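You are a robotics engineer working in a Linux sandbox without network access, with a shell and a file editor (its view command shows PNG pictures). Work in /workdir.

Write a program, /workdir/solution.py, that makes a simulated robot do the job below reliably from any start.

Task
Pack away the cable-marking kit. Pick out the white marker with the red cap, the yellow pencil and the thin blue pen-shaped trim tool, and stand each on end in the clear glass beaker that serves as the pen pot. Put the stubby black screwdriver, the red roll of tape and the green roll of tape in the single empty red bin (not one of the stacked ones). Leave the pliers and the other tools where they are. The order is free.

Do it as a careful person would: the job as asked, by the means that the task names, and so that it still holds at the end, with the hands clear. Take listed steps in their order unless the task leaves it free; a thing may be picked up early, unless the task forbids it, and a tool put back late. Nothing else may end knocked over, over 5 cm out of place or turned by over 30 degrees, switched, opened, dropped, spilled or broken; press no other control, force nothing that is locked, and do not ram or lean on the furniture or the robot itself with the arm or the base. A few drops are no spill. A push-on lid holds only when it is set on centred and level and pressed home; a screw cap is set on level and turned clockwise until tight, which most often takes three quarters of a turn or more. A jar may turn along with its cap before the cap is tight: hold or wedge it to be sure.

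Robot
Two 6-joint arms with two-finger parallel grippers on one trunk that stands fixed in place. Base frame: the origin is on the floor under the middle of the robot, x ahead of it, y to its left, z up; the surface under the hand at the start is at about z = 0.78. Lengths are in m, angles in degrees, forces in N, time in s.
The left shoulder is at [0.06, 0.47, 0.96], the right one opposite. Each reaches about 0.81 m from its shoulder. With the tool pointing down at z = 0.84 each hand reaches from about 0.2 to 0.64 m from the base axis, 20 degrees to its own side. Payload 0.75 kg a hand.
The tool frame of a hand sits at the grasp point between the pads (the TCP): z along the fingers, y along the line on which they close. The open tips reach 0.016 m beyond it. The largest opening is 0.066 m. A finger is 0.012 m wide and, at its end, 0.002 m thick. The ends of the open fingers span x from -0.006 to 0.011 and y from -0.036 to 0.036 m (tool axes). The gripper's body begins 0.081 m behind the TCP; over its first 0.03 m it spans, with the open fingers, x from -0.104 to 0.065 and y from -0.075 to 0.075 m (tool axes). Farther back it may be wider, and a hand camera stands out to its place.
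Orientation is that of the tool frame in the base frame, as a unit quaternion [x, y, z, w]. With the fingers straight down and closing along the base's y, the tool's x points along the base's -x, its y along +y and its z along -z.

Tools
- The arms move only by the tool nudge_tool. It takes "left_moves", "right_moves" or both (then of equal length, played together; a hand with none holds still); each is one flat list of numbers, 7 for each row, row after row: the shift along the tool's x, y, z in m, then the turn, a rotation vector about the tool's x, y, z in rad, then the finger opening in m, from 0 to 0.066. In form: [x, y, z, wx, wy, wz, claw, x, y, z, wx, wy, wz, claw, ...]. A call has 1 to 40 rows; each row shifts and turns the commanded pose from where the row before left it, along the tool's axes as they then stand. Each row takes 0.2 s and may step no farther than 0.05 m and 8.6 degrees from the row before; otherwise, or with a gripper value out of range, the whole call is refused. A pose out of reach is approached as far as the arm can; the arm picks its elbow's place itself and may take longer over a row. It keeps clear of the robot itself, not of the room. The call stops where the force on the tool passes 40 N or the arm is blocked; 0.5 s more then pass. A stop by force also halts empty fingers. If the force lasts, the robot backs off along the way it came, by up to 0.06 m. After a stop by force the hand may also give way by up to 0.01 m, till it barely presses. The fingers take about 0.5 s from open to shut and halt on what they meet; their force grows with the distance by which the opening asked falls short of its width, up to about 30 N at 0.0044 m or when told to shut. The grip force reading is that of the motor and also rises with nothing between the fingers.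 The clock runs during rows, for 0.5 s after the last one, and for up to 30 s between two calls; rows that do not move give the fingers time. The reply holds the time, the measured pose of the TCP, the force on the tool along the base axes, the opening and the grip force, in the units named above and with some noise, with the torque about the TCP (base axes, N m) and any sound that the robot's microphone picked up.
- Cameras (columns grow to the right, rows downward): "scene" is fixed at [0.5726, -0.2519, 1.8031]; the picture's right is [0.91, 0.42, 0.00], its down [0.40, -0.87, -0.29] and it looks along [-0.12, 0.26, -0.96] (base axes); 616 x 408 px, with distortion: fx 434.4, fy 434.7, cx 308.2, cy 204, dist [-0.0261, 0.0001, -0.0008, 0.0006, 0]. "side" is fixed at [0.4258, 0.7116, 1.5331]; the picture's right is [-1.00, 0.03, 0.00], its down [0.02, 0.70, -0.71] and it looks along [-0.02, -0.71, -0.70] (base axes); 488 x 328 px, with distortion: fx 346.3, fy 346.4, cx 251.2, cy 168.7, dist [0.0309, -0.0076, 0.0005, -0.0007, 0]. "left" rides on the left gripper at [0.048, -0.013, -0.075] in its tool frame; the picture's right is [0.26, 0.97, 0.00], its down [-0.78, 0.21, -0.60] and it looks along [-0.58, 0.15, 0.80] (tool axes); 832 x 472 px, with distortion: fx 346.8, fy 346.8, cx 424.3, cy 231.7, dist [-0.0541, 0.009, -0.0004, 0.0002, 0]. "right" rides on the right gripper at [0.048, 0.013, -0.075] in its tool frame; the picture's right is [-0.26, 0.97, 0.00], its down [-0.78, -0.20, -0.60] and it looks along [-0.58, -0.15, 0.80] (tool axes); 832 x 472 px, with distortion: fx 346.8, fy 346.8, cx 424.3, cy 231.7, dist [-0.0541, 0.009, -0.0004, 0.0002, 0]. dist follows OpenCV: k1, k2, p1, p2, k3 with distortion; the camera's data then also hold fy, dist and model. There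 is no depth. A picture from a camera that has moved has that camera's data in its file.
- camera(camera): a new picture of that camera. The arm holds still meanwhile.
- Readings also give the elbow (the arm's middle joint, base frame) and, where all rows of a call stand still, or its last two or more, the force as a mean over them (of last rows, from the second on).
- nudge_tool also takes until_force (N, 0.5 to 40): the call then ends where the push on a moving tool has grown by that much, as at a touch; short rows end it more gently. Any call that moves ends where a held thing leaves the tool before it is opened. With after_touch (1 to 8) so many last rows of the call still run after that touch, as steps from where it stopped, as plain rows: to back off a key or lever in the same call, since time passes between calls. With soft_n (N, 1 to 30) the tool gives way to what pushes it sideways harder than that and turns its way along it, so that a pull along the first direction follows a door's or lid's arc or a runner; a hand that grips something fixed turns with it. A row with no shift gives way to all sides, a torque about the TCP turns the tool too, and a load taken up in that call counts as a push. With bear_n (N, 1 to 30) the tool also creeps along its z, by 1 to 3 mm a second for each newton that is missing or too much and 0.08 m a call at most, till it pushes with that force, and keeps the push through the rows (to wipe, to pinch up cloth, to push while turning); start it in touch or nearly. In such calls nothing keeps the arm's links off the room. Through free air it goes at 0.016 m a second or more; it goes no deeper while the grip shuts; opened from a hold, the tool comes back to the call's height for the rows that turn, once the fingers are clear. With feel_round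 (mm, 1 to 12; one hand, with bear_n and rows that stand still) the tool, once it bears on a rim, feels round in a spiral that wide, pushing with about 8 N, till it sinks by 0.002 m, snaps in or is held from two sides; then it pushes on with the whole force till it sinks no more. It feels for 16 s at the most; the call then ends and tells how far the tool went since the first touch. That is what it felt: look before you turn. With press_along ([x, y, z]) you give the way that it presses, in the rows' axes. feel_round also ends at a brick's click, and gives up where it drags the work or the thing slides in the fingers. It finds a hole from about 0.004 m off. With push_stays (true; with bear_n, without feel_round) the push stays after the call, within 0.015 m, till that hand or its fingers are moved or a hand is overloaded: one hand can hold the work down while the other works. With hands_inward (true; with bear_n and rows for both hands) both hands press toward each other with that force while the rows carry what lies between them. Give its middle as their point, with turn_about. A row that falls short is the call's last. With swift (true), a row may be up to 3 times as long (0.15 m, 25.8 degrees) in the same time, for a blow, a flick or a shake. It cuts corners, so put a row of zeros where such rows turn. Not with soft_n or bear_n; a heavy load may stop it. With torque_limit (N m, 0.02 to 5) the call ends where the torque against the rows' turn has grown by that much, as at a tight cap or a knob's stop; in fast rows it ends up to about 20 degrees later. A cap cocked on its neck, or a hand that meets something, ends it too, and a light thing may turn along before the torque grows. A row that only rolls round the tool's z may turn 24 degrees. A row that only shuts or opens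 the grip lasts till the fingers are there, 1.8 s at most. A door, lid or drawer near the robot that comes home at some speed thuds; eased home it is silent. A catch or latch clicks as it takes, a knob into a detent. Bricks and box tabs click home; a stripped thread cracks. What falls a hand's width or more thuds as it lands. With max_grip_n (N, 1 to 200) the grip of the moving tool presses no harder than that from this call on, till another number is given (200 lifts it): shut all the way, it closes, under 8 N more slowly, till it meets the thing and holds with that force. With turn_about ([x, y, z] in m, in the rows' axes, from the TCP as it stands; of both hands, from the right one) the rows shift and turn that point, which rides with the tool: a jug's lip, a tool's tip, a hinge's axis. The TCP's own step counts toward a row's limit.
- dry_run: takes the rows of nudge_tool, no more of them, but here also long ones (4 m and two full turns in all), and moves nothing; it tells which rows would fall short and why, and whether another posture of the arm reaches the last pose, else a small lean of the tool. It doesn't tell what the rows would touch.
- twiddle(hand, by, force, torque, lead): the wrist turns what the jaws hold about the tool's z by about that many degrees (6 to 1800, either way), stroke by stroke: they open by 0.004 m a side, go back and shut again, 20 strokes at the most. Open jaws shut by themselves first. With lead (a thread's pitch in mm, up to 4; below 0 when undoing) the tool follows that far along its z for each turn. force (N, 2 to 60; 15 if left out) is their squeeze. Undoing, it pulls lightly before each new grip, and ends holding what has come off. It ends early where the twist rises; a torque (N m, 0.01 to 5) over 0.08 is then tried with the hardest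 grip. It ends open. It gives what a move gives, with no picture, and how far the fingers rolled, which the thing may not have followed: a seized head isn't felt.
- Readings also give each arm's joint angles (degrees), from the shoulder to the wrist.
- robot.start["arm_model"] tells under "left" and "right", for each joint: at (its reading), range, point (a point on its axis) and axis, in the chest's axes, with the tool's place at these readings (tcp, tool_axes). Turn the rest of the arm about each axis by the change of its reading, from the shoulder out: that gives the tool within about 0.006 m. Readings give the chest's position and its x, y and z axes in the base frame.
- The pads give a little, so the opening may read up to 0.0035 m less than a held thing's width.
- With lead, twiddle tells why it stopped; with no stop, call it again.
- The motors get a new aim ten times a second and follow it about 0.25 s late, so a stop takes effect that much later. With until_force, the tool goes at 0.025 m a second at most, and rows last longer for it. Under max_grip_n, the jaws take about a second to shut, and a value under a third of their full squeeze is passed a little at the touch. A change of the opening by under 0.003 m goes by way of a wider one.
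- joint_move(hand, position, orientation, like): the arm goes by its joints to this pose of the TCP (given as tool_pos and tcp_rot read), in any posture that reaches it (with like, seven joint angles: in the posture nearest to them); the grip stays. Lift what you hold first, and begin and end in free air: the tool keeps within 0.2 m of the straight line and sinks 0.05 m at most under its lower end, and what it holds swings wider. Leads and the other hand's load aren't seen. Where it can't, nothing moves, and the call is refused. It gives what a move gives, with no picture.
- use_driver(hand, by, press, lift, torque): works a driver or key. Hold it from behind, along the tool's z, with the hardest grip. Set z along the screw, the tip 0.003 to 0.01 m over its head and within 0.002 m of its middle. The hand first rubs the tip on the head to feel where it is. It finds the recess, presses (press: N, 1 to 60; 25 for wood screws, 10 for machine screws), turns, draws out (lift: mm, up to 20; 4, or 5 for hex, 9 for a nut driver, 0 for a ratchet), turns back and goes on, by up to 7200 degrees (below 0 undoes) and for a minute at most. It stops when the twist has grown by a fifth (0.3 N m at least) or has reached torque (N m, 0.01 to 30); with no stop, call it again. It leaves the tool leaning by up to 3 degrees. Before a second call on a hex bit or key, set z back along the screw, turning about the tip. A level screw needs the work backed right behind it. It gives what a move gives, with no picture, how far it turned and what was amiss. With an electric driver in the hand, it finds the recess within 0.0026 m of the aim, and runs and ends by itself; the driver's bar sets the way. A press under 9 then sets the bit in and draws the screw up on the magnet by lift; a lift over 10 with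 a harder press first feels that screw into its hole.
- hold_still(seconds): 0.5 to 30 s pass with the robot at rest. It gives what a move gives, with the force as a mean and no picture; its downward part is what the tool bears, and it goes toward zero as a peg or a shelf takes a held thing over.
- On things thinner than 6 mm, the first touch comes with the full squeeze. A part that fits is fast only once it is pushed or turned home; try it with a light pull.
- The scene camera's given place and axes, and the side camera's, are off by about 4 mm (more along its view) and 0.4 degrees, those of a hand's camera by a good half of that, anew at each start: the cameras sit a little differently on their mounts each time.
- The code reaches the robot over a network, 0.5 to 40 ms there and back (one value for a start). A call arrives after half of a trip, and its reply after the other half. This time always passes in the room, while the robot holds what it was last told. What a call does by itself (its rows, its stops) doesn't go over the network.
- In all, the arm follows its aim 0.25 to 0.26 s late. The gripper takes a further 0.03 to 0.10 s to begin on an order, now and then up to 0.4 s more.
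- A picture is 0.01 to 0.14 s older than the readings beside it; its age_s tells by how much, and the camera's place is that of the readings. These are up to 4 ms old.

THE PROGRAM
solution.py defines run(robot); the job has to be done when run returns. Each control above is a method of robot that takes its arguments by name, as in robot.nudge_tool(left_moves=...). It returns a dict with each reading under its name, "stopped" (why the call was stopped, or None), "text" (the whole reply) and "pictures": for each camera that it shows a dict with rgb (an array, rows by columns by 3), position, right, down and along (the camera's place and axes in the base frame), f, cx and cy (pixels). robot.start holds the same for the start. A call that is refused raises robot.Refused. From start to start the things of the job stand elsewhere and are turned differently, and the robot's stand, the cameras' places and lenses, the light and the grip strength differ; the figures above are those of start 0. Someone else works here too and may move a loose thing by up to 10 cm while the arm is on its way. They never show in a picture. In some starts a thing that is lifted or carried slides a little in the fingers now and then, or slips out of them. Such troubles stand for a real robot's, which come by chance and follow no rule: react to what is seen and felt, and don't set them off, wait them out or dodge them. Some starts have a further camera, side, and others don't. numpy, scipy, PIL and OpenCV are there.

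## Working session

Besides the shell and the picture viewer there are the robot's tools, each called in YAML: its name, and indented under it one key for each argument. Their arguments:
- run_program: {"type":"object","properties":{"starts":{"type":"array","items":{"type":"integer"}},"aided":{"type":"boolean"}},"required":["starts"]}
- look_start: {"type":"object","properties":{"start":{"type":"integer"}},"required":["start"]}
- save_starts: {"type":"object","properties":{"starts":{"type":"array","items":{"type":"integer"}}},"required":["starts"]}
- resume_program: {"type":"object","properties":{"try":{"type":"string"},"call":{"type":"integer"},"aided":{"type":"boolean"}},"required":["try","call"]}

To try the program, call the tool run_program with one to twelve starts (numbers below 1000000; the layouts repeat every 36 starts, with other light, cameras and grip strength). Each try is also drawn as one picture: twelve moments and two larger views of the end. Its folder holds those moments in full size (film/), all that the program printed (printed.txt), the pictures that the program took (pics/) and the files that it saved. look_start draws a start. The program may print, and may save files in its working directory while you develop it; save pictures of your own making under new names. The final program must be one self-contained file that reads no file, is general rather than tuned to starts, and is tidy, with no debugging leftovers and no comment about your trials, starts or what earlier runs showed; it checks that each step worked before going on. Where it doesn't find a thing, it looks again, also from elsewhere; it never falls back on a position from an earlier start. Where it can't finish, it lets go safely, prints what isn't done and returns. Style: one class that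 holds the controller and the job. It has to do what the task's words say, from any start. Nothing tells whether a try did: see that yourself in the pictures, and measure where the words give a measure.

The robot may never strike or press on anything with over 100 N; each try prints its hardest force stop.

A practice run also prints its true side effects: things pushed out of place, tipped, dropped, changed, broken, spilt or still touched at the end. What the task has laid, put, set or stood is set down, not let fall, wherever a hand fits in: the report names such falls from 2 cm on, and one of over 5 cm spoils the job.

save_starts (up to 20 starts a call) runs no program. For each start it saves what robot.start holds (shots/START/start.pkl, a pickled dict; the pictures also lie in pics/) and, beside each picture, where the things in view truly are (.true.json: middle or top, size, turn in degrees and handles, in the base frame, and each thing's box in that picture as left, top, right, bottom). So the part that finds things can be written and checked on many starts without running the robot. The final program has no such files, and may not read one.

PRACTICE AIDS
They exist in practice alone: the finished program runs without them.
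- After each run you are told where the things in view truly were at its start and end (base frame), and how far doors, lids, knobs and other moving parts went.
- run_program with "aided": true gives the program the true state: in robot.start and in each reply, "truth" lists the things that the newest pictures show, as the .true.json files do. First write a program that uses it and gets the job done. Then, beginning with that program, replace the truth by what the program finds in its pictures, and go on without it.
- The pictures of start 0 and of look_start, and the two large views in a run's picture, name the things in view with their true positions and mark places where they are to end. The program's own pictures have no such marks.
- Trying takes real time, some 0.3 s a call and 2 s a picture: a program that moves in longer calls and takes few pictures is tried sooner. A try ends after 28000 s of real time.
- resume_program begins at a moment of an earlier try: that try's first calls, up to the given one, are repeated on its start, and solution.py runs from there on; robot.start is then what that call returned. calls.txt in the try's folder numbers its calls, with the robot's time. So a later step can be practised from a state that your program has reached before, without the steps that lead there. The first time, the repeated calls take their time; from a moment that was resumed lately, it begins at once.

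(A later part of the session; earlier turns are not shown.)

```bash
cd /workdir && wc -l src/*.py && cat src/a_geom.py src/b_things.py
```

```text
  144 src/a_geom.py
  162 src/b_things.py
  325 src/c_vision.py
  150 src/d_plan.py
  690 src/e_job.py
 1471 total
"""Packs away the cable-marking kit: three pens into the beaker, two tapes and a screwdriver into the bin.

All places are kept in the frame of the scene camera. Hand pictures are matched to the wood grain
that this camera sees, which tells where a hand truly is and so calibrates each arm as it works.
"""
from contextlib import suppress
from functools import lru_cache
from itertools import product
from types import SimpleNamespace as Record

import cv2
import numpy as np
from scipy.optimize import least_squares
from scipy.spatial import cKDTree
from scipy.spatial.transform import Rotation

rad = np.radians
TABLE = 0.78
UP = np.array([0.0, 0.0, 1.0])
SIDES = ("left", "right")
OPEN = 0.066


class Trouble(Exception):
    """A step did not work and has to be tried afresh."""


# ---------------------------------------------------------------- arm

MIRROR = {"left": -1, "right": 1}
SHOULDER = {side: np.array([0.06, -0.47 * MIRROR[side], 0.96]) for side in SIDES}
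UPPER_ARM, FOREARM, HAND = np.array([0.0596, 0.0, 0.3]), 0.3, 0.1997
LOWEST_JOINTS = rad([-165, -95, 33, -160, -95, -168])
HIGHEST_JOINTS = rad([165, 66, 160, 160, 115, 168])


def rot(axis, angle):
    """Rotation matrix (or a stack of them) about axis 0, 1 or 2."""
    i, j = (axis + 1) % 3, (axis + 2) % 3
    matrix = np.zeros(np.shape(angle) + (3, 3))
    matrix[..., axis, axis] = 1
    matrix[..., i, i] = matrix[..., j, j] = np.cos(angle)
    matrix[..., j, i] = np.sin(angle)
    matrix[..., i, j] = -matrix[..., j, i]
    return matrix


def turn(vector):
    return Rotation.from_rotvec(vector).as_matrix()


def turn_of(matrix):
    return Rotation.from_matrix(matrix).as_rotvec()


def angle_between(first, second):
    return np.linalg.norm(turn_of(first.T @ second))


def eased(steps):
    """Shares of a way that is so many steps long, with a half step at either end."""
    count = int(steps) + 2
    return np.r_[np.arange(count - 1) + 0.5, count - 1] / (count - 1)


def wrap(angle):
    return (angle + np.pi) % (2 * np.pi) - np.pi


def unit(vector):
    return vector / np.linalg.norm(vector, axis=-1, keepdims=True)


def bearing(vector):
    return np.arctan2(vector[..., 1], vector[..., 0])


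def heading(angle):
    return np.stack([np.cos(angle), np.sin(angle), np.zeros_like(angle)], -1)


def pointing(azimuth, tilt=0.0, roll=0.0):
    """Tool axes with the fingers tilted from straight down toward an azimuth, then rolled."""
    return rot(2, azimuth) @ rot(1, np.pi - tilt) @ rot(2, roll)


def links(side, q):
    """Elbow, wrist, TCP and tool axes at six joint angles."""
    mirror = MIRROR[side]
    waist = rot(2, mirror * q[0])
    elbow = SHOULDER[side] + waist @ rot(1, q[1]) @ UPPER_ARM
    forearm = waist @ rot(1, q[1] + q[2])
    wrist = elbow + FOREARM * forearm[:, 2]
    axes = forearm @ rot(2, mirror * q[3]) @ rot(1, q[4]) @ rot(2, mirror * q[5])
    return elbow, wrist, wrist + HAND * axes[:, 2], axes


def joints_for(side, tcp, axes, near=None):
    """Elbow-up joint angles for a tool pose, or None if it is out of reach."""
    mirror, upper = MIRROR[side], np.linalg.norm(UPPER_ARM)
    wrist = tcp - HAND * axes[:, 2] - SHOULDER[side]
    cosine = (wrist @ wrist - upper ** 2 - FOREARM ** 2) / (2 * upper * FOREARM)
    if abs(cosine) > 1:
        return None
    waist, bend, kink = bearing(wrist), np.arccos(cosine), np.arctan2(UPPER_ARM[0], UPPER_ARM[2])
    lean = (np.arctan2(np.hypot(wrist[0], wrist[1]), wrist[2]) - kink
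            - np.arctan2(FOREARM * np.sin(bend), upper + FOREARM * cosine))
    rest = (rot(2, waist) @ rot(1, lean + bend + kink)).T @ axes
    twist, roll = bearing(rest[:, 2]), np.arctan2(rest[2, 1], -rest[2, 0])
    pitch = np.arccos(np.clip(rest[2, 2], -1, 1))
    flip = abs(twist) > rad(115) if near is None else abs(wrap(twist - mirror * near[3])) > np.pi / 2
    if flip:
        twist, pitch, roll = wrap(twist + np.pi), -pitch, wrap(roll + np.pi)
    return np.array([mirror * waist, lean, bend + kink, mirror * twist, pitch, mirror * roll])


def joint_lag(side, q, direction):
    """How far the soft joints come to rest from their command, by gravity and by friction."""
    elbow, wrist, tcp, _ = links(side, q)
    levers = (np.array([elbow, wrist, tcp]) - SHOULDER[side]) @ heading(MIRROR[side] * q[0])
    torque = levers @ [8.7, 8.0, 4.4]
    sag = np.array([0.0, 0.17 * torque + 0.12, 0.38, 0.0, 0.1, 0.0])
    friction = np.array([0.17, 0.75 + 0.055 * torque, 0.45, 0.24, 0.2, 0.16])
    return rad(sag - direction * friction)


@lru_cache(maxsize=None)
def hand_spheres(side, opening):
    """The gripper as spheres (x, y, z, radius) in the tool frame."""
    spheres = []
    depths = [0.014, 0.010, 0.005, 0.0, -0.007, -0.015, -0.024, -0.034, -0.044, -0.054, -0.07]
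    for z, sign in product(depths, (-1, 1)):
        radius = np.interp(z, [-0.045, -0.02, 0.0, 0.016], [0.014, 0.0085, 0.004, 0.0015])
        low = np.interp(z, [-0.07, -0.052, 0.016], [-0.022, -0.031, -0.004]) + radius
        high = np.interp(z, [-0.07, -0.05, -0.035, 0.016], [0.022, 0.032, 0.024, 0.008]) - radius
        for x in np.linspace(low, high, int((high - low) / max(radius, 0.003)) + 2):
            spheres.append((x, sign * (opening / 2 + radius), z, radius))
    for x, y in product(np.linspace(-0.02, 0.012, 3), np.linspace(-0.064, 0.064, 11)):
        spheres.append((x, y, -0.093, 0.015))
    spheres += [(x, 0.013 * MIRROR[side], -0.084, r) for x, r in ((0.052, 0.017), (0.032, 0.01))]
    spheres += [(x, y, -0.117, 0.023) for x, y in product((-0.085, -0.06), (-0.008, 0.008))]
    spheres += [(0.0, 0.0, z, 0.036) for z in (-0.125, -0.15, -0.175, -0.2)]
    return np.array(spheres)


# ---------------------------------------------------------------- shapes of the things

FACING, OUTLINE, ALWAYS = (0.0, 2.0), (-0.28, 0.28), (-2.0, 2.0)
BIN_FLOOR, BEAKER_FLOOR, BEAKER_RIM, BEAKER_RADIUS = 0.006, 0.003, 0.095, 0.0343
TAPE_HEIGHT, TAPE_RADIUS, HOLE_RADIUS = 0.019, 0.031, 0.017


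def revolve(profile, step, axis=0):
    """Points and normals on the surface swept by a polyline of (position on the axis, radius)."""
    points, normals = [], []
    for start, end in zip(np.array(profile[:-1]), np.array(profile[1:])):
        count = max(1, round(np.linalg.norm(end - start) / step))
        along, outward = unit(end - start)
        for share in (np.arange(count) + 0.5) / count:
            position, radius = start + share * (end - start)
            angles = np.linspace(0, 2 * np.pi, 2 * max(3, round(np.pi * radius / step)), endpoint=False)
            ring = heading(angles + 2.4 * len(points))
            points.append(radius * ring + position * UP)
            normals.append(along * ring - outward * UP)
    order = [2, 0, 1] if axis == 0 else [0, 1, 2]
    return np.vstack(points)[:, order], np.vstack(normals)[:, order]


def joined(*surfaces):
    return tuple(np.vstack(arrays) for arrays in zip(*surfaces))


def quad(corners, step):
    """Points on a flat four-cornered face."""
    a, b, c, d = np.array(corners)
    u = np.linspace(0, 1, int(np.linalg.norm(b - a) / step) + 2)[:, None, None]
    v = np.linspace(0, 1, int(np.linalg.norm(d - a) / step) + 2)[None, :, None]
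    return ((1 - v) * (a + u * (b - a)) + v * (d + u * (c - d))).reshape(-1, 3)


def outline(points, margin, axis=0):
    """Points and normals that lie a margin off the convex hull, to be used where seen edge-on."""
    normals = np.array([np.cos(lat) * heading(lon) + np.sin(lat) * UP
                        for lat, lon in product(rad(np.arange(-75, 76, 15)), rad(np.arange(0, 360, 15)))])
    normals = normals[:, [2, 0, 1]] if axis == 0 else normals
    reach = normals @ points.T
    n, p = np.nonzero(reach > reach.max(1, keepdims=True) - 1e-4)
    weight = 1 / np.bincount(p)[p] ** 0.7
    chosen = np.searchsorted(np.cumsum(weight), (np.arange(360) + 0.5) / 360 * weight.sum())
    return points[p[chosen]] + margin * normals[n[chosen]], normals[n[chosen]]


def feature(colour, surface, where=FACING, present=True, weight=1.0):
    """Probe points at which a colour has to be present or absent."""
    points, normals = surface
    order = np.random.default_rng(0).permutation(len(points))
    return Record(colour=colour, points=np.float32(np.c_[points, np.ones(len(points))][order]),
                  planes=np.float32(np.c_[normals, (points * normals).sum(1)][order]),
                  where=where, present=present, weight=weight)


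def halo(colour, points, margin, axis=0, weight=1.0):
    return feature(colour, outline(points, margin, axis), OUTLINE, False, weight)


def beads(places, radii):
    """Spheres (x, y, z, radius) along x."""
    return np.c_[places, np.zeros((len(places), 2)), radii * np.ones(len(places))]


def thin_pen(colour):
    """A 0.12 m pen along x with its point at the negative end."""
    body = revolve([(-0.048, 0), (-0.047, 0.0033), (0.0595, 0.0033), (0.06, 0)], 0.003)[0]
    point = revolve([(-0.06, 0), (-0.048, 0.0033)], 0.002)[0]
    beyond = revolve([(0.064, 0.002), (0.071, 0.001)], 0.002)
    ends = [revolve([(x, 0.0015), (x + 0.005, 0.0015)], 0.002) for x in (-0.047, 0.054, -0.054, 0.061)]
    features = [feature(colour, revolve([(-0.046, 0.002), (0.058, 0.002)], 0.005)),
                halo(colour, body, 0.005, weight=2.0),
                feature("wood", outline(body, 0.008), OUTLINE, weight=0.5),
                feature(colour, joined(*ends[:2]), ALWAYS, weight=0.2),
                feature(colour, joined(*ends[2:]), ALWAYS, False, 0.2),
                feature("line", revolve([(-0.059, 0.001), (-0.052, 0.003)], 0.002), ALWAYS, weight=0.03),
                feature("line", beyond, ALWAYS, False, 0.03)]
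    return Record(kind="pen", colour=colour, rest=0.003, half=0.06, features=features,
                  grips=((0.047, 0.007, 0.0), (-0.038, 0.007, 0.3)), points=np.vstack([body, point]),
                  spheres=beads(np.linspace(-0.057, 0.057, 24), 0.0035))


def marker():
    """Along x with the cap at the positive end."""
    body = revolve([(-0.0675, 0), (-0.067, 0.0092), (0.067, 0.0092), (0.0675, 0)], 0.003)[0]
    cap = revolve([(0.022, 0.008), (0.066, 0.008), (0.0665, 0)], 0.005)
    plug = revolve([(-0.0665, 0), (-0.066, 0.007), (-0.06, 0.007)], 0.003)
    features = [feature("red", joined(cap, plug), weight=1.2),
                feature("white", revolve([(-0.057, 0.007), (0.018, 0.007)], 0.005), weight=0.7),
                feature("red", revolve([(-0.057, 0.007), (0.018, 0.007)], 0.005), present=False),
                halo("red", body, 0.004), halo("white", body, 0.004, weight=0.5)]
    return Record(kind="pen", colour="red", rest=0.009, half=0.0675, features=features,
                  grips=((0.048, 0.02, 0.3), (-0.048, 0.018, 0.0)), points=body,
                  spheres=beads(np.linspace(-0.06, 0.06, 16), 0.01))


def screwdriver():
    """Along x, from the thickest part of the handle toward the bit."""
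    profile = np.array([(-0.017, 0), (-0.016, 0.01), (-0.01, 0.017), (0.008, 0.017), (0.023, 0.012),
                        (0.033, 0.0125), (0.034, 0)])
    handle = revolve(profile, 0.003)[0]
    shaft = revolve([(0.034, 0.003), (0.069, 0.003), (0.072, 0)], 0.003)[0]
    features = [feature("dark", revolve(profile * 0.93, 0.006)), halo("dark", handle, 0.004),
                feature("line", revolve([(0.04, 0.001), (0.07, 0.001)], 0.003), weight=0.3),
                feature("wood", outline(handle, 0.012), OUTLINE, weight=0.5),
                feature("orange", revolve([(-0.032, 0.008), (0.05, 0.008)], 0.005), present=False, weight=4.0)]
    spheres = np.vstack([beads([-0.002, 0.006, 0.015, 0.024], [0.017, 0.017, 0.015, 0.013]),
                         beads(np.linspace(0.038, 0.07, 8), 0.003)])
    return Record(kind="screwdriver", colour="dark", rest=0.0165, features=features,
                  grips=((0.002, 0.034, 0.0), (0.052, 0.006, 1.0)), points=np.vstack([handle, shaft]), spheres=spheres)


def tape(colour):
    """Lying flat, about z."""
    top = TAPE_HEIGHT / 2
    body = revolve([(-top, HOLE_RADIUS), (-top, TAPE_RADIUS), (top, TAPE_RADIUS), (top, HOLE_RADIUS),
                    (-top, HOLE_RADIUS)], 0.003, 2)[0]
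    features = [feature(colour, revolve([(-top, 0.03), (top, 0.03), (top, 0.021)], 0.005, 2)),
                feature(colour, revolve([(top, 0.0195), (top, 0.016)], 0.002, 2), present=False),
                halo(colour, body, 0.004, 2)]
    spheres = np.array([[*(0.025 * heading(angle) + z * UP), 0.0065]
                        for angle, z in product(rad(np.arange(0, 360, 15)), (-0.003, 0.003))])
    return Record(kind="tape", colour=colour, rest=top, features=features, points=body, spheres=spheres)


def beaker():
    """Standing on the origin; the glass shows only as the dark lines of its rim and its foot."""
    def ring(height, radius):
        return revolve([(height - 1e-4, radius), (height, radius)], 0.003, 2)
    features = [feature("line", ring(BEAKER_RIM, BEAKER_RADIUS), ALWAYS),
                feature("line", ring(BEAKER_FLOOR, 0.0235), ALWAYS, weight=0.5),
                feature("line", ring(BEAKER_RIM, BEAKER_RADIUS + 0.008), ALWAYS, False, 0.5),
                feature("line", ring(BEAKER_RIM, BEAKER_RADIUS - 0.007), ALWAYS, False, 0.5)]
    wall = revolve([(0, 0.03), (0.01, 0.032), (BEAKER_RIM - 0.004, 0.032), (BEAKER_RIM + 0.002, 0.037)], 0.003, 2)
    return Record(kind="beaker", colour=None, rest=0.0, points=wall[0], features=features)


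def parts_bin():
    """Standing on the origin with the low hopper front toward +y."""
    w, back, foot, step, front, rim, lip = 0.0455, -0.09, 0.067, 0.042, 0.094, 0.079, 0.042
    faces = [[(-w, back, 0), (w, back, 0), (w, back, rim), (-w, back, rim)],
             [(-w, foot, 0), (w, foot, 0), (w, front, lip - 0.015), (-w, front, lip - 0.015)],
             [(-w, front, lip - 0.015), (w, front, lip - 0.015), (w, front, lip), (-w, front, lip)],
             [(-w, back, rim), (w, back, rim), (w, back - 0.005, rim), (-w, back - 0.005, rim)]]
    for x in (-w, w):
        flange = x * 0.053 / w
        faces += [[(x, back, 0), (x, step, 0), (x, step, rim), (x, back, rim)],
                  [(x, step, 0), (x, foot, 0), (x, front, lip), (x, step, rim)],
                  [(x, back, rim), (x, step, rim), (flange, step, rim), (flange, back, rim)]]
    points = np.vstack([quad(face, 0.003) for face in faces])
    inside = points[::41] * [0.9, 0.95, 1]
    features = [feature("red", outline(points, -0.003, 2), OUTLINE), halo("red", points, 0.003, 2),
                feature("red", (inside, 0 * inside), ALWAYS, weight=0.4)]
    return Record(kind="bin", colour="red", rest=0.0, points=points, features=features)


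SHAPES = {"bin": parts_bin(), "beaker": beaker(), "marker": marker(), "pencil": thin_pen("yellow"),
          "trim tool": thin_pen("blue"), "red tape": tape("red"), "green tape": tape("green"),
          "screwdriver": screwdriver()}
```

```bash
cd /workdir && cat src/c_vision.py
```

```text
# ---------------------------------------------------------------- pictures

CELL = 0.0015
COARSE, FINE = (2, 8), (1.2, 5)
GRID = np.float32(np.stack([*np.meshgrid(np.arange(0.17, 0.92, CELL), np.arange(-0.62, 0.62, CELL), indexing="ij"),
                            np.full((500, 827), TABLE)], -1))


def blur(image, sigma):
    return cv2.GaussianBlur(image, (0, 0), sigma)


def masked_blur(image, mask, sigma):
    return blur(image * mask, sigma) / (blur(mask, sigma) + 1e-4)


def disc(size):
    return cv2.getStructuringElement(cv2.MORPH_ELLIPSE, (size, size))


def ramp(value, low, high):
    return np.clip((value - low) / (high - low), 0, 1)


def through_lens(view, right, down, along):
    """Pixel columns and rows of points in the camera's axes; those behind it land outside the picture."""
    k1, k2, p1, p2 = (float(value) for value in view.dist[:4])
    nearness = 1 / np.maximum(along, 1e-3)
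    x, y = right * nearness, down * nearness
    r2 = np.minimum(x * x + y * y, 2.5)
    scale = 1 + r2 * (k1 + k2 * r2) + np.clip(2 * p1 * y + 2 * p2 * x, -0.01, 0.01)
    return (x * scale + p2 * r2) * view.fx + view.cx, (y * scale + p1 * r2) * view.fy + view.cy


def project(view, points):
    local = np.float32(view.axes) @ (np.float32(points) - np.float32(view.position)).reshape(-1, 3).T
    return through_lens(view, *local.reshape(3, *np.shape(points)[:-1]))


def sample(image, pixels):
    return cv2.remap(image, *pixels, cv2.INTER_LINEAR)


def make_view(picture, position, axes, usual_wood):
    """A picture with its camera, and with maps of the colours as they differ from the wood's."""
    view = Record(position=position, axes=axes, fx=float(picture["f"]), fy=float(picture.get("fy", picture["f"])),
                  cx=float(picture["cx"]), cy=float(picture["cy"]), dist=picture.get("dist", np.zeros(5)))
    logs = np.log(np.float32(picture["rgb"]) + 8)
    tones = np.dstack([logs[..., 0] - logs[..., 1], logs[..., 1] - logs[..., 2], logs[..., 1]])
    bench = sample(tones, project(view, GRID[110:430:4, 100:700:4])).reshape(-1, 3)
    bench = bench[np.all((bench > [0.0, 0.05, 4.7]) & (bench < [0.36, 0.42, 6.0]), axis=1)]
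    view.wood_tone = np.median(bench, 0) if len(bench) > 60 else usual_wood
    smooth = blur(tones, 0.8) - view.wood_tone
    light = np.ascontiguousarray(smooth[..., 2])
    slope = np.hypot(cv2.Sobel(light, -1, 1, 0), cv2.Sobel(light, -1, 0, 1)) / 8
    view.woody = np.float32((abs(smooth[..., 0]) < 0.13) & (abs(smooth[..., 1]) < 0.11) & (light > -0.45))
    view.wood = cv2.erode(view.woody * (slope < 0.025), np.ones((3, 3)))
    view.grain = (logs[..., 1] + logs[..., 2]) / 2

    small = cv2.resize(np.dstack([smooth * view.wood[..., None], view.wood]), None, fx=0.125, fy=0.125,
                       interpolation=cv2.INTER_AREA)
    small = blur(small, 4)
    shading = cv2.resize(small[..., :3] / (small[..., 3:] + 0.02), light.shape[::-1])
    rg, gb, light = np.moveaxis(blur(tones, 0.5) - view.wood_tone - shading, 2, 0)
    blueness = blur(np.exp(light - gb) - np.exp(light + rg), 0.7)
    maps = {"red": ramp(rg - 0.7 * np.clip(gb, -0.3, 0), 0.15, 0.5) * ramp(gb - 0.35 * rg, 0.15, 0.0),
            "green": ramp(-rg, 0.15, 0.4) * ramp(gb, -0.05, 0.12),
            "blue": ramp(blueness, 0.04, 0.13) * ramp(-light, 0.2, 0.55) * ramp(-gb, 0.05, 0.18),
            "yellow": (ramp(gb, 0.08, 0.35) * ramp(rg, -0.15, -0.05) * ramp(rg - 0.5 * gb, 0.25, 0.1)
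                       * ramp(light, -1.2, -0.8)),
            "white": ramp(-rg - gb, 0.06, 0.18) * ramp(light, -0.45, -0.2),
            "dark": (ramp(-light - 1.5 * np.clip(rg + gb, -0.25, 0), 0.55, 1.0) * ramp(rg, 0.35, 0.15)
                     * ramp(-rg, 0.55, 0.4) * ramp(gb, 0.3, 0.15)),
            "orange": ramp(rg, 0.15, 0.3) * ramp(gb - 0.35 * rg, 0.0, 0.12),
            "wood": view.woody,
            "line": ramp(cv2.morphologyEx(np.ascontiguousarray(light), cv2.MORPH_BLACKHAT, disc(9)), 0.04, 0.3)}
    view.maps = {colour: np.float32(values) for colour, values in maps.items()}
    view.dull = (np.maximum(maps["dark"], maps["blue"]) > 0.15) & (gb > -0.42)
    view.shown = np.ones_like(view.woody)
    return view


def silhouette(view, points, grow):
    """Mask of the convex hull of some points, grown by so many pixels."""
    mask = np.zeros(view.shown.shape, np.uint8)
    pixels = np.clip(np.stack(project(view, points), -1), -3000, 3000)
    hull = cv2.convexHull(np.int32(np.round(pixels)))
    cv2.fillConvexPoly(mask, hull, 1)
    cv2.polylines(mask, [hull], True, 1, 2 * grow + 1)
    return mask > 0


def agreement(views, features, axes, origins, most=400):
    """How well a shape fits the views in each of many poses (0 to 1), and how much of it shows."""
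    hits, seen = np.zeros((2, len(features), len(origins)))
    shown = 0.0
    for view in views:
        eye = np.einsum("hi,hij->hj", view.position - origins, axes)
        eye = np.float32(np.c_[eye, -np.ones(len(eye))] / np.linalg.norm(eye, axis=1, keepdims=True))
        frames = np.float32(view.axes @ np.dstack([axes, origins - view.position])).transpose(1, 0, 2)
        for i, part in enumerate(features):
            pixels = through_lens(view, *(frames @ part.points[:most].T))
            facing = eye @ part.planes[:most].T
            counted = ramp(np.minimum(facing - part.where[0], part.where[1] - facing), 0.0, 0.15)
            visible = sample(view.shown, pixels) * counted
            value = sample(view.maps[part.colour], pixels)
            hits[i] += (visible * (value if part.present else 1 - value)).sum(1)
            seen[i] += visible.sum(1)
            if i < 2 and part.present:
                shown = np.maximum(shown, visible.sum(1) / (counted.sum(1) + 1e-6))
    weights = np.array([part.weight for part in features])
    return np.exp(weights @ np.log(0.04 + 0.96 * (hits + 0.25) / (seen + 0.5)) / 2), shown


def best_fit(views, features, pose_of, seeds, steps):
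    """Searches the parameters of a pose, first among seeds and then around the best of them."""
    def merit(params, parts=None, most=400):
        score, shown = agreement(views, features[:parts], *pose_of(params), most)
        return score * ramp(shown, 0.15, 0.3)

    steps = np.array(steps)
    for parts, most, keep in ((2, 24, 2500), (None, 48, 2500)):
        rough = [merit(seeds[i:i + 8000], parts, most) for i in range(0, len(seeds), 8000)]
        seeds = seeds[np.argsort(-np.concatenate(rough))[:keep]]
    leaders = []
    while len(seeds) and len(leaders) < 12:
        leaders.append(seeds[0])
        seeds = seeds[np.any(abs(seeds - seeds[0]) > 4 * steps, axis=1)]
    leaders = np.array(leaders)
    pattern = np.unique(np.array(list(product((0, -1, 1), repeat=len(steps)))) * steps, axis=0)
    pattern = pattern[np.argsort(np.count_nonzero(pattern, axis=1), kind="stable")]
    for scale, keep in ((1, 12), (1, 8), (1, 6), (0.5, 4), (0.5, 4), (0.5, 2), (0.25, 2), (0.25, 1), (0.12, 1),
                        (0.12, 1)):
        trials = leaders[:, None] + scale * pattern
        merits = merit(trials.reshape(-1, len(steps))).reshape(len(leaders), -1)
        leaders = trials[np.arange(len(leaders)), merits.argmax(1)][np.argsort(-merits.max(1))[:keep]]
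    axes, origins = pose_of(leaders)
    return Record(params=leaders[0], axes=axes[0], origin=origins[0], score=float(merits.max()),
                  shown=float(agreement(views, features, axes, origins)[1][0]))


def find_lying(views, shape, features, height, centre, radius, yaw=None):
    """Looks for a thing that lies level at a height, within a radius of a place and perhaps near a yaw."""
    spots = GRID[::8, ::8].copy() if shape.kind == "bin" else GRID[::3, ::3].copy()
    spots[..., 2] = height + {"tape": TAPE_HEIGHT / 2, "bin": 0.04}.get(shape.kind, 0.0)
    anchors = {"pen": (0.044,) if shape.colour == "red" else (-0.03, 0.04)}.get(shape.kind, (0.0,))
    keep = np.linalg.norm(spots[..., :2] - centre[:2], axis=-1) < radius + max(anchors) + 0.005
    if shape.colour:
        coloured = np.max([sample(view.maps[shape.colour] * view.shown, project(view, spots)) for view in views], 0)
        keep &= (cv2.dilate(coloured, disc(13)) if shape.kind == "tape" else coloured) > 0.3
    spots = np.vstack([spots[keep, :2], centre[:2]])
    yaws = rad(np.arange(0, 360, {"pen": 6, "screwdriver": 20, "bin": 12}.get(shape.kind, 360)))
    if yaw is not None:
        yaws = yaw + yaws[abs(wrap(yaws)) < rad(50)]
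    seeds = np.c_[np.repeat(spots, len(yaws), 0), np.tile(yaws, len(spots))]
    seeds = np.vstack([seeds - anchor * heading(seeds[:, 2]) for anchor in anchors] + [seeds[-len(yaws):]])

    def pose_of(params):
        return rot(2, params[:, 2]), np.c_[params[:, :2], np.full(len(params), height)]

    steps = {"pen": (0.002, 0.002, 0.035), "screwdriver": (0.002, 0.002, 0.1),
             "bin": (0.004, 0.004, 0.06)}.get(shape.kind, (0.002, 0.002, 0.0))
    fits = [best_fit(views, features, pose_of, seeds, steps)]
    if shape.kind in ("pen", "bin"):
        along = fits[0].axes[:, 0 if shape.kind == "pen" else 1]
        for flip in (0, np.pi) if yaw is None else (0,):
            seeds = fits[0].params + flip * UP + np.linspace(-0.016, 0.016, 9)[:, None] * along
            fits.append(best_fit(views, features, pose_of, seeds, steps))
    return max(fits, key=lambda fit: fit.score)


def find_binned(views, shape, box):
    """Looks for a thing in the bin, on its floor or on the tapes."""
    fits = [find_lying(views, shape, off_table(shape, True), TABLE + BIN_FLOOR + shape.rest + layers * TAPE_HEIGHT,
                       box.origin, 0.085) for layers in range(3)]
    for fit in fits:
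        across, along, _ = (fit.origin - box.origin) @ box.axes
        fit.score *= abs(across) < 0.042 and abs(along) < 0.085
    return max(fits, key=lambda fit: fit.score)


def find_leaning(views, shape, foot):
    """Looks for a pen that stands on the floor of a beaker and leans on its rim."""
    radius = shape.spheres[0, 3]

    def pose_of(params):
        spread = np.maximum(np.linalg.norm(params[:, :2], axis=1, keepdims=True) / (0.032 - radius), 1)
        bottom = foot + np.c_[params[:, :2] / spread, np.full(len(params), BEAKER_FLOOR + radius / 3)]
        upward = unit(foot + BEAKER_RIM * UP + (0.033 - radius) * heading(params[:, 2]) - bottom)
        along, across = upward * params[:, 3:], heading(bearing(upward) + np.pi / 2)
        return np.dstack([along, across, np.cross(along, across)]), bottom + shape.half * upward

    places = np.arange(-0.03, 0.031, 0.005)
    seeds = np.array([seed for seed in product(places, places, rad(np.arange(0, 360, 10)), (-1, 1))
                      if np.hypot(*seed[:2]) < 0.034 - radius])
    return best_fit(views, off_table(shape), pose_of, seeds, (0.002, 0.002, 0.07, 0.0))


def find_held(views, shape, tcp, axes, hold):
    """Looks for a thing between the fingers, where it may have slid or swung; gives its pose in the tool frame."""
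    def hold_of(params):
        swing, pinch = rot(1, params[:, 2]), np.array([0.002, 0.0, 0.01])
        return swing @ hold.axes, pinch + swing @ (hold.origin - pinch) + params[:, [0, 0, 1]] * [1, 0, 1]

    def pose_of(params):
        held_axes, held_origins = hold_of(params)
        return axes @ held_axes, tcp + (held_origins + params[:, 3:] * [0, 1, 0]) @ axes.T

    seeds = np.array(list(product(np.arange(-0.02, 0.021, 0.004), np.arange(-0.008, 0.009, 0.004),
                                  rad(np.arange(-90, 91, 3)), (0.0,))))
    fit = best_fit(views, off_table(shape), pose_of, seeds, (0.002, 0.002, 0.025, 0.0))
    (fit.axes,), (fit.origin,) = hold_of(fit.params[None])
    return fit


def off_table(shape, in_bin=False):
    """The features of a shape that do not need the table behind it."""
    return [part for part in shape.features if part.colour not in ("wood", "line")
            and not (in_bin and part.colour == "red" and part.where == OUTLINE)]


def relief(grain, mask, fine, coarse):
    """The wood grain between two scales, at an even contrast."""
    band = masked_blur(grain, mask, fine) - masked_blur(grain, mask, coarse)
    return np.clip(band / np.sqrt(masked_blur(band * band, mask, 8) + 4e-6), -2.5, 2.5) * mask


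def match_grain(view, reference, pivot, search):
    """True place and axes of a hand camera and their information matrix, or None if no match is found."""
    grain = masked_blur(view.grain, view.wood, 1.0)
    reach = max(1.8 * (view.position[2] - TABLE), 0.25)

    def moved(motion):
        spin = turn(motion[3:])
        return Record(**{**vars(view), "position": spin @ (view.position - pivot) + pivot + motion[:3],
                         "axes": view.axes @ spin.T})

    def flatten(motion, grid):
        camera = moved(motion)
        pixels = project(camera, grid)
        near = np.linalg.norm(grid - np.float32(camera.position), axis=-1) < reach
        return sample(grain, pixels), np.float32(near & (sample(view.wood, pixels) > 0.9))

    rows, columns = np.nonzero(flatten(np.zeros(6), GRID[::4, ::4])[1])
    if len(rows) < 150:
        return None
    window = np.s_[max(rows.min() * 4 - 16, 0):rows.max() * 4 + 16,
                   max(columns.min() * 4 - 16, 0):columns.max() * 4 + 16]
    grid, prior = GRID[window], np.diag([0.015 ** -2] * 3 + [0.1 ** -2] * 3)

    def refine(motion, scales):
        wanted = reference.relief[scales][window]
        for _ in range(15):
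            flat, mask = flatten(motion, grid)
            seen = relief(flat, mask, *scales)
            both = cv2.erode(mask * reference.wood[window], np.ones((3, 3))) > 0
            if both.sum() < 2000:
                return Record(motion=motion, likeness=0.0)
            slope = np.stack([cv2.Sobel(wanted + seen, -1, *order)[both] for order in ((0, 1), (1, 0))], 1)
            rays = grid[both] - moved(motion).position
            slope = np.c_[slope, -(slope * rays[:, :2]).sum(1) / rays[:, 2]] / (16 * CELL)
            jacobian = np.c_[slope, np.cross(grid[both] - pivot - motion[:3], slope)]
            misfit = (seen - wanted)[both]
            weighted = jacobian.T / (30 * (1 + misfit ** 2))
            step = 1.5 * np.linalg.solve(weighted @ jacobian + prior, weighted @ misfit - prior @ motion)
            motion = np.r_[motion[:3] + step[:3], turn_of(turn(step[3:]) @ turn(motion[3:]))]
            if abs(step[:3]).max() < 1e-4 and abs(step[3:]).max() < 5e-4:
                break
        return Record(motion=motion, likeness=np.corrcoef(seen[both], wanted[both])[0, 1],
                      information=weighted @ jacobian)

    def guesses():
        wanted = cv2.copyMakeBorder(reference.relief[COARSE][window], 40, 40, 40, 40, cv2.BORDER_CONSTANT)
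        found = []
        for yaw, tip in product(range(-9, 10, 3), ((0, 0), (4, 0), (-4, 0), (0, 4), (0, -4))):
            motion = np.r_[0, 0, 0, rad(tip), rad(yaw)]
            flat, mask = flatten(motion, grid)
            likeness = cv2.matchTemplate(wanted, relief(flat, mask, *COARSE), cv2.TM_CCORR) / (mask.sum() + 1)
            motion[:2] = (np.array(np.unravel_index(likeness.argmax(), likeness.shape)) - 40) * CELL
            found.append((likeness.max(), motion))
        return [motion for _, motion in sorted(found, key=lambda entry: -entry[0])[:4]]

    for guess in guesses() if search else [np.zeros(6)]:
        match = refine(refine(guess, COARSE).motion, FINE)
        if match.likeness > 0.68:
            camera = moved(match.motion)
            return Record(position=camera.position, axes=camera.axes, information=match.information,
                          likeness=match.likeness)
    return None


def grain_reference(view):
    """The table's wood grain as the scene camera sees it, flattened onto the grid."""
    pixels = project(view, GRID)
    wood, grain = np.float32(sample(view.wood * view.shown, pixels) > 0.9), sample(view.grain, pixels)
    return Record(wood=wood, relief={scales: relief(grain, wood, *scales) for scales in (COARSE, FINE)})


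def hide(view, spheres):
    """Marks as hidden what is dark within the outline of some spheres (x, y, z, radius) of the robot."""
    near = np.zeros(view.shown.shape, np.uint8)
    depths = (spheres[:, :3] - view.position) @ view.axes[2]
    for u, v, depth, radius in zip(*project(view, spheres[:, :3]), depths, spheres[:, 3]):
        if depth > 0.01 and max(abs(u), abs(v)) < 2000:
            cv2.circle(near, (int(u), int(v)), int(view.fx * radius / depth) + 2, 1, -1)
    view.shown *= 1 - cv2.dilate(near * view.dull, disc(5))


def table_top(view):
    """Grid mask of bare wood, and x of the wood's front edge at each grid column."""
    wood = np.uint8(sample(view.woody * view.shown, project(view, GRID)) > 0.5)
    middle = abs(GRID[0, :, 1]) < 0.4
    _, labels, stats, _ = cv2.connectedComponentsWithStats(cv2.morphologyEx(wood, cv2.MORPH_OPEN, disc(7)) * middle)
    first = (labels == 1 + stats[1:, cv2.CC_STAT_AREA].argmax()).argmax(0)
    level = middle & (abs(first - np.median(first[middle])) < 10)
    edge = np.polyval(np.polyfit(GRID[0, level, 1], GRID[first[level], 0, 0], 1), GRID[0, :, 1])
    return wood * (GRID[..., 0] > edge), edge


def edging(edge):
    """Spheres that cover the black strip along the table's front."""
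    line = np.c_[edge, GRID[0, :, 1:]][::5]
    return np.vstack([np.c_[line - [back, 0, 0], np.full(len(line), 0.008)] for back in (0.01, 0.022, 0.034, 0.046)])
```

```bash
cd /workdir && cat src/d_plan.py
```

```text
# ---------------------------------------------------------------- planning

DETOUR, POOR, HOPELESS = 2.5, 10.0, 20.0


def placed(points, axes, origin):
    """Points or spheres of a body, carried to its pose."""
    return np.c_[points[:, :3] @ axes.T + origin, points[:, 3:]]


def excess(value, allowed, scale):
    return (max(0.0, value - allowed) / scale) ** 2


def clearance(obstacles, spheres, shifts=((0, 0, 0),)):
    """Least gap between obstacle points and spheres that are moved through some shifts."""
    centres = spheres[:, :3] + np.array(shifts)[:, None]
    return min((obstacles.query(centres, distance_upper_bound=0.065)[0] - spheres[:, 3]).min(), 0.029)


def crowding(gap, wanted):
    return 4 * excess(wanted, gap, wanted) + excess(0.003, gap, 0.0009)


def cheapest(cost, seeds, steps, effort=2):
    """Descends from the best few seeds; cost(params, bound) may stop counting at the bound."""
    ranked = [(np.inf, None)] * effort
    for seed in np.array(seeds, float):
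        ranked = sorted(ranked + [(cost(seed, ranked[-1][0]), seed)], key=lambda entry: entry[0])[:effort]
    strides = np.vstack([scale * np.diag(steps) for scale in (1, 1, 0.5, 0.5, 0.25)])
    skews = np.random.default_rng(0).normal(size=(30 * (effort - 2), len(steps)))
    strides = np.vstack([strides, skews * steps * np.linspace(0.6, 0.15, len(skews))[:, None]])
    results = []
    for value, params in ranked:
        for stride in strides:
            for trial in (params + stride, params - stride):
                trial_value = cost(trial, value)
                if trial_value < value:
                    value, params = trial_value, trial
                    break
        results.append((value, params))
    return min(results, key=lambda entry: entry[0])


def grasp_pose(thing, option):
    """Tool pose, opening and own cost of one way to grasp a thing that lies level."""
    shape = thing.shape
    along, width, cost = option.grip
    if shape.kind == "tape":
        level = pointing(option.yaw)
        point = thing.origin + along * level[:, 1]
    else:
        level = pointing(bearing(thing.axes[:, 0]) + option.yaw)
        point = thing.origin + along * thing.axes[:, 0]
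    pitched = level @ rot(1, option.pitch)
    axes = turn(option.cant * level[:, 0]) @ pitched
    opening = round(min(OPEN, width + 0.02), 3)
    tips = np.array([(x, y * opening / 2, 0.016) for x, y in product((-0.005, 0.005), (-1, 1))]) @ axes[2]
    lowest = thing.origin[2] - shape.rest + (-0.001 if shape.rest < 0.005 else 0.003)
    tcp = point - 0.002 * axes[:, 0] + axes[:, 2] * (lowest - tips.min() - point[2]) / axes[2, 2]
    around = opening == OPEN
    entry = 0.008 * UP - 0.03 * heading(bearing(axes[:, 2])) if around else 0.022 * UP
    cost += (option.pitch / rad(24 if shape.kind == "pen" else 40)) ** 2
    cost += (option.cant / rad({"pen": 9, "tape": 14}.get(shape.kind, 18))) ** 2
    hold = Record(axes=pitched.T @ thing.axes,
                  origin=axes.T @ (point - tcp) + pitched.T @ (thing.origin - point), width=width)
    return Record(option=option, tcp=tcp, axes=axes, opening=opening, entry=entry, around=around, hold=hold, cost=cost)


def grasp_options(shape):
    """Where to pinch (place, width, cost), the hand's yaw, and its pitch and cant from upright."""
    if shape.kind == "tape":
        wall, yaws = (TAPE_RADIUS + HOLE_RADIUS) / 2, np.arange(0, 360, 30)
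        ways = [*product([(wall, 0.015, 0.0), (-wall, 0.015, 0.0)], yaws, range(-24, 25, 8), (0, -8, 8, -16, 16)),
                *product([(0.0, 2 * TAPE_RADIUS, 2.5)], np.arange(0, 360, 15), range(-55, -19, 5), (0,))]
    else:
        ways = product(shape.grips, (0, 180), range(-40, 41, 8), (0, -7, 7, -14, 14))
    return [Record(grip=grip, yaw=rad(yaw), pitch=rad(pitch), cant=rad(cant)) for grip, yaw, pitch, cant in ways]


def beaker_site(side, shape, hold, pot):
    """Ways to stand a held pen in the beaker: azimuth, lean, its foot's place, and its height over the floor."""
    down = hold.axes[:, 0] * np.sign(hold.axes[:, 0] @ hold.origin)
    foot = hold.origin + shape.half * down
    radius = shape.spheres[0, 3]

    def pose_of(params):
        azimuth, lean, along, across, gap = params
        axes = pointing(azimuth, np.arctan2(abs(down[0]), down[2]) - lean, 0.0 if down[0] > 0 else np.pi)
        spot = pot.origin + along * heading(azimuth) + across * heading(azimuth + np.pi / 2)
        cost = ((gap / 0.012) ** 2 + excess(0.003, gap, 0.001) + excess(rad(10), lean, rad(12))
                + excess(np.hypot(along, across), 0.028 - radius, 0.002))
        return spot + (BEAKER_FLOOR + gap + radius * abs(np.sin(lean))) * UP - axes @ foot, axes, cost

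    outward = bearing(pot.origin - SHOULDER[side])
    seeds = [(outward + rad(swing), rad(10), -0.008, across, 0.012)
             for swing, across in product(range(-60, 61, 15), (0.0, -0.016, 0.016))]
    return Record(pose_of=pose_of, seeds=seeds, steps=(0.15, 0.1, 0.006, 0.005, 0.004), rise=0.115)


def lying_pose(side, shape, hold, spot, yaw, tilt, roll, gap):
    """Tool pose that holds a thing a gap above a spot, and how far the thing then falls."""
    outward = bearing(spot - SHOULDER[side])
    axes = rot(2, outward) @ rot(1, -tilt) @ rot(0, roll) @ rot(2, yaw - outward)
    height = gap - (shape.spheres[:, :3] @ axes[2] - shape.spheres[:, 3]).min()
    tool = axes @ hold.axes.T
    return spot + height * UP - tool @ hold.origin, tool, height - shape.rest


def bin_site(side, shape, hold, box, contents):
    """Ways to lay a held thing in the bin, on its floor or on a tape: place, yaw, tilt, roll and gap."""
    tapes = [thing.origin for thing in contents if thing.shape.kind == "tape"]
    overlap = 0.058 if shape.kind == "tape" else 0.045

    def pose_of(params):
        across, along, yaw, tilt, roll, gap = params
        spot = box.origin + box.axes @ [across, along, BIN_FLOOR]
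        cost = excess(abs(across), 0.025, 0.003) + excess(abs(along + 0.01), 0.055, 0.003) + excess(0.002, gap, 0.001)
        under = [centre for centre in tapes if np.hypot(*(centre - spot)[:2]) < overlap]
        if under:
            spot[2] = max(centre[2] for centre in under) + TAPE_HEIGHT / 2
            off = min(np.hypot(*(centre - spot)[:2]) for centre in under if centre[2] > spot[2] - TAPE_HEIGHT)
            cost += (off / 0.012) ** 2 + ((spot[2] - TABLE - BIN_FLOOR) / TAPE_HEIGHT) ** 2
        elif shape.kind == "tape":
            cost += 1.5 * ramp(along, -0.048, -0.02) * (1 - 0.5 * ramp(along, 0.0, 0.025)) * (not tapes)
        if shape.kind == "screwdriver":
            cost += excess(along + 0.026 * heading(yaw) @ box.axes[:, 1], 0.04, 0.006)
        tcp, axes, fall = lying_pose(side, shape, hold, spot, yaw, tilt, roll, gap)
        return tcp, axes, cost + min((fall / 0.009) ** 2, abs(fall) / 0.004) + excess(fall, 0.035, 0.003)

    closing = bearing(box.axes[:, 1]) - bearing(hold.axes[1]) + (0 if shape.kind == "tape" else np.pi / 2)
    places = [(0.0, along) for along in (-0.05, -0.02, 0.005, 0.03)]
    places += [((centre - box.origin) @ box.axes)[:2] for centre in tapes]
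    slants = ((0, 0, 0.005), (14, 0, 0.01), (26, 0, 0.016), (24, 14, 0.008), (24, -14, 0.008))
    seeds = [(*place, closing + flip, rad(tilt), rad(roll), gap)
             for place, flip, (tilt, roll, gap) in product(places, (0, np.pi), slants)]
    return Record(pose_of=pose_of, seeds=seeds, steps=(0.004, 0.007, 0.2, 0.1, 0.1, 0.005), rise=0.095)


def table_site(side, shape, hold, spots, spot_cost):
    """Ways to lay a held thing on the bare table, to be picked up again: place, yaw and tilt."""
    def pose_of(params):
        spot = np.array([*params[:2], TABLE])
        tcp, axes, fall = lying_pose(side, shape, hold, spot, *params[2:], 0.0, 0.001)
        return tcp, axes, spot_cost(spot) + (fall / 0.005) ** 2

    seeds = [(*spot[:2], rad(yaw), 0.0) for spot, yaw in product(spots, range(0, 360, 45))]
    return Record(pose_of=pose_of, seeds=seeds, steps=(0.01, 0.01, 0.3, 0.08), rise=0.06)
```

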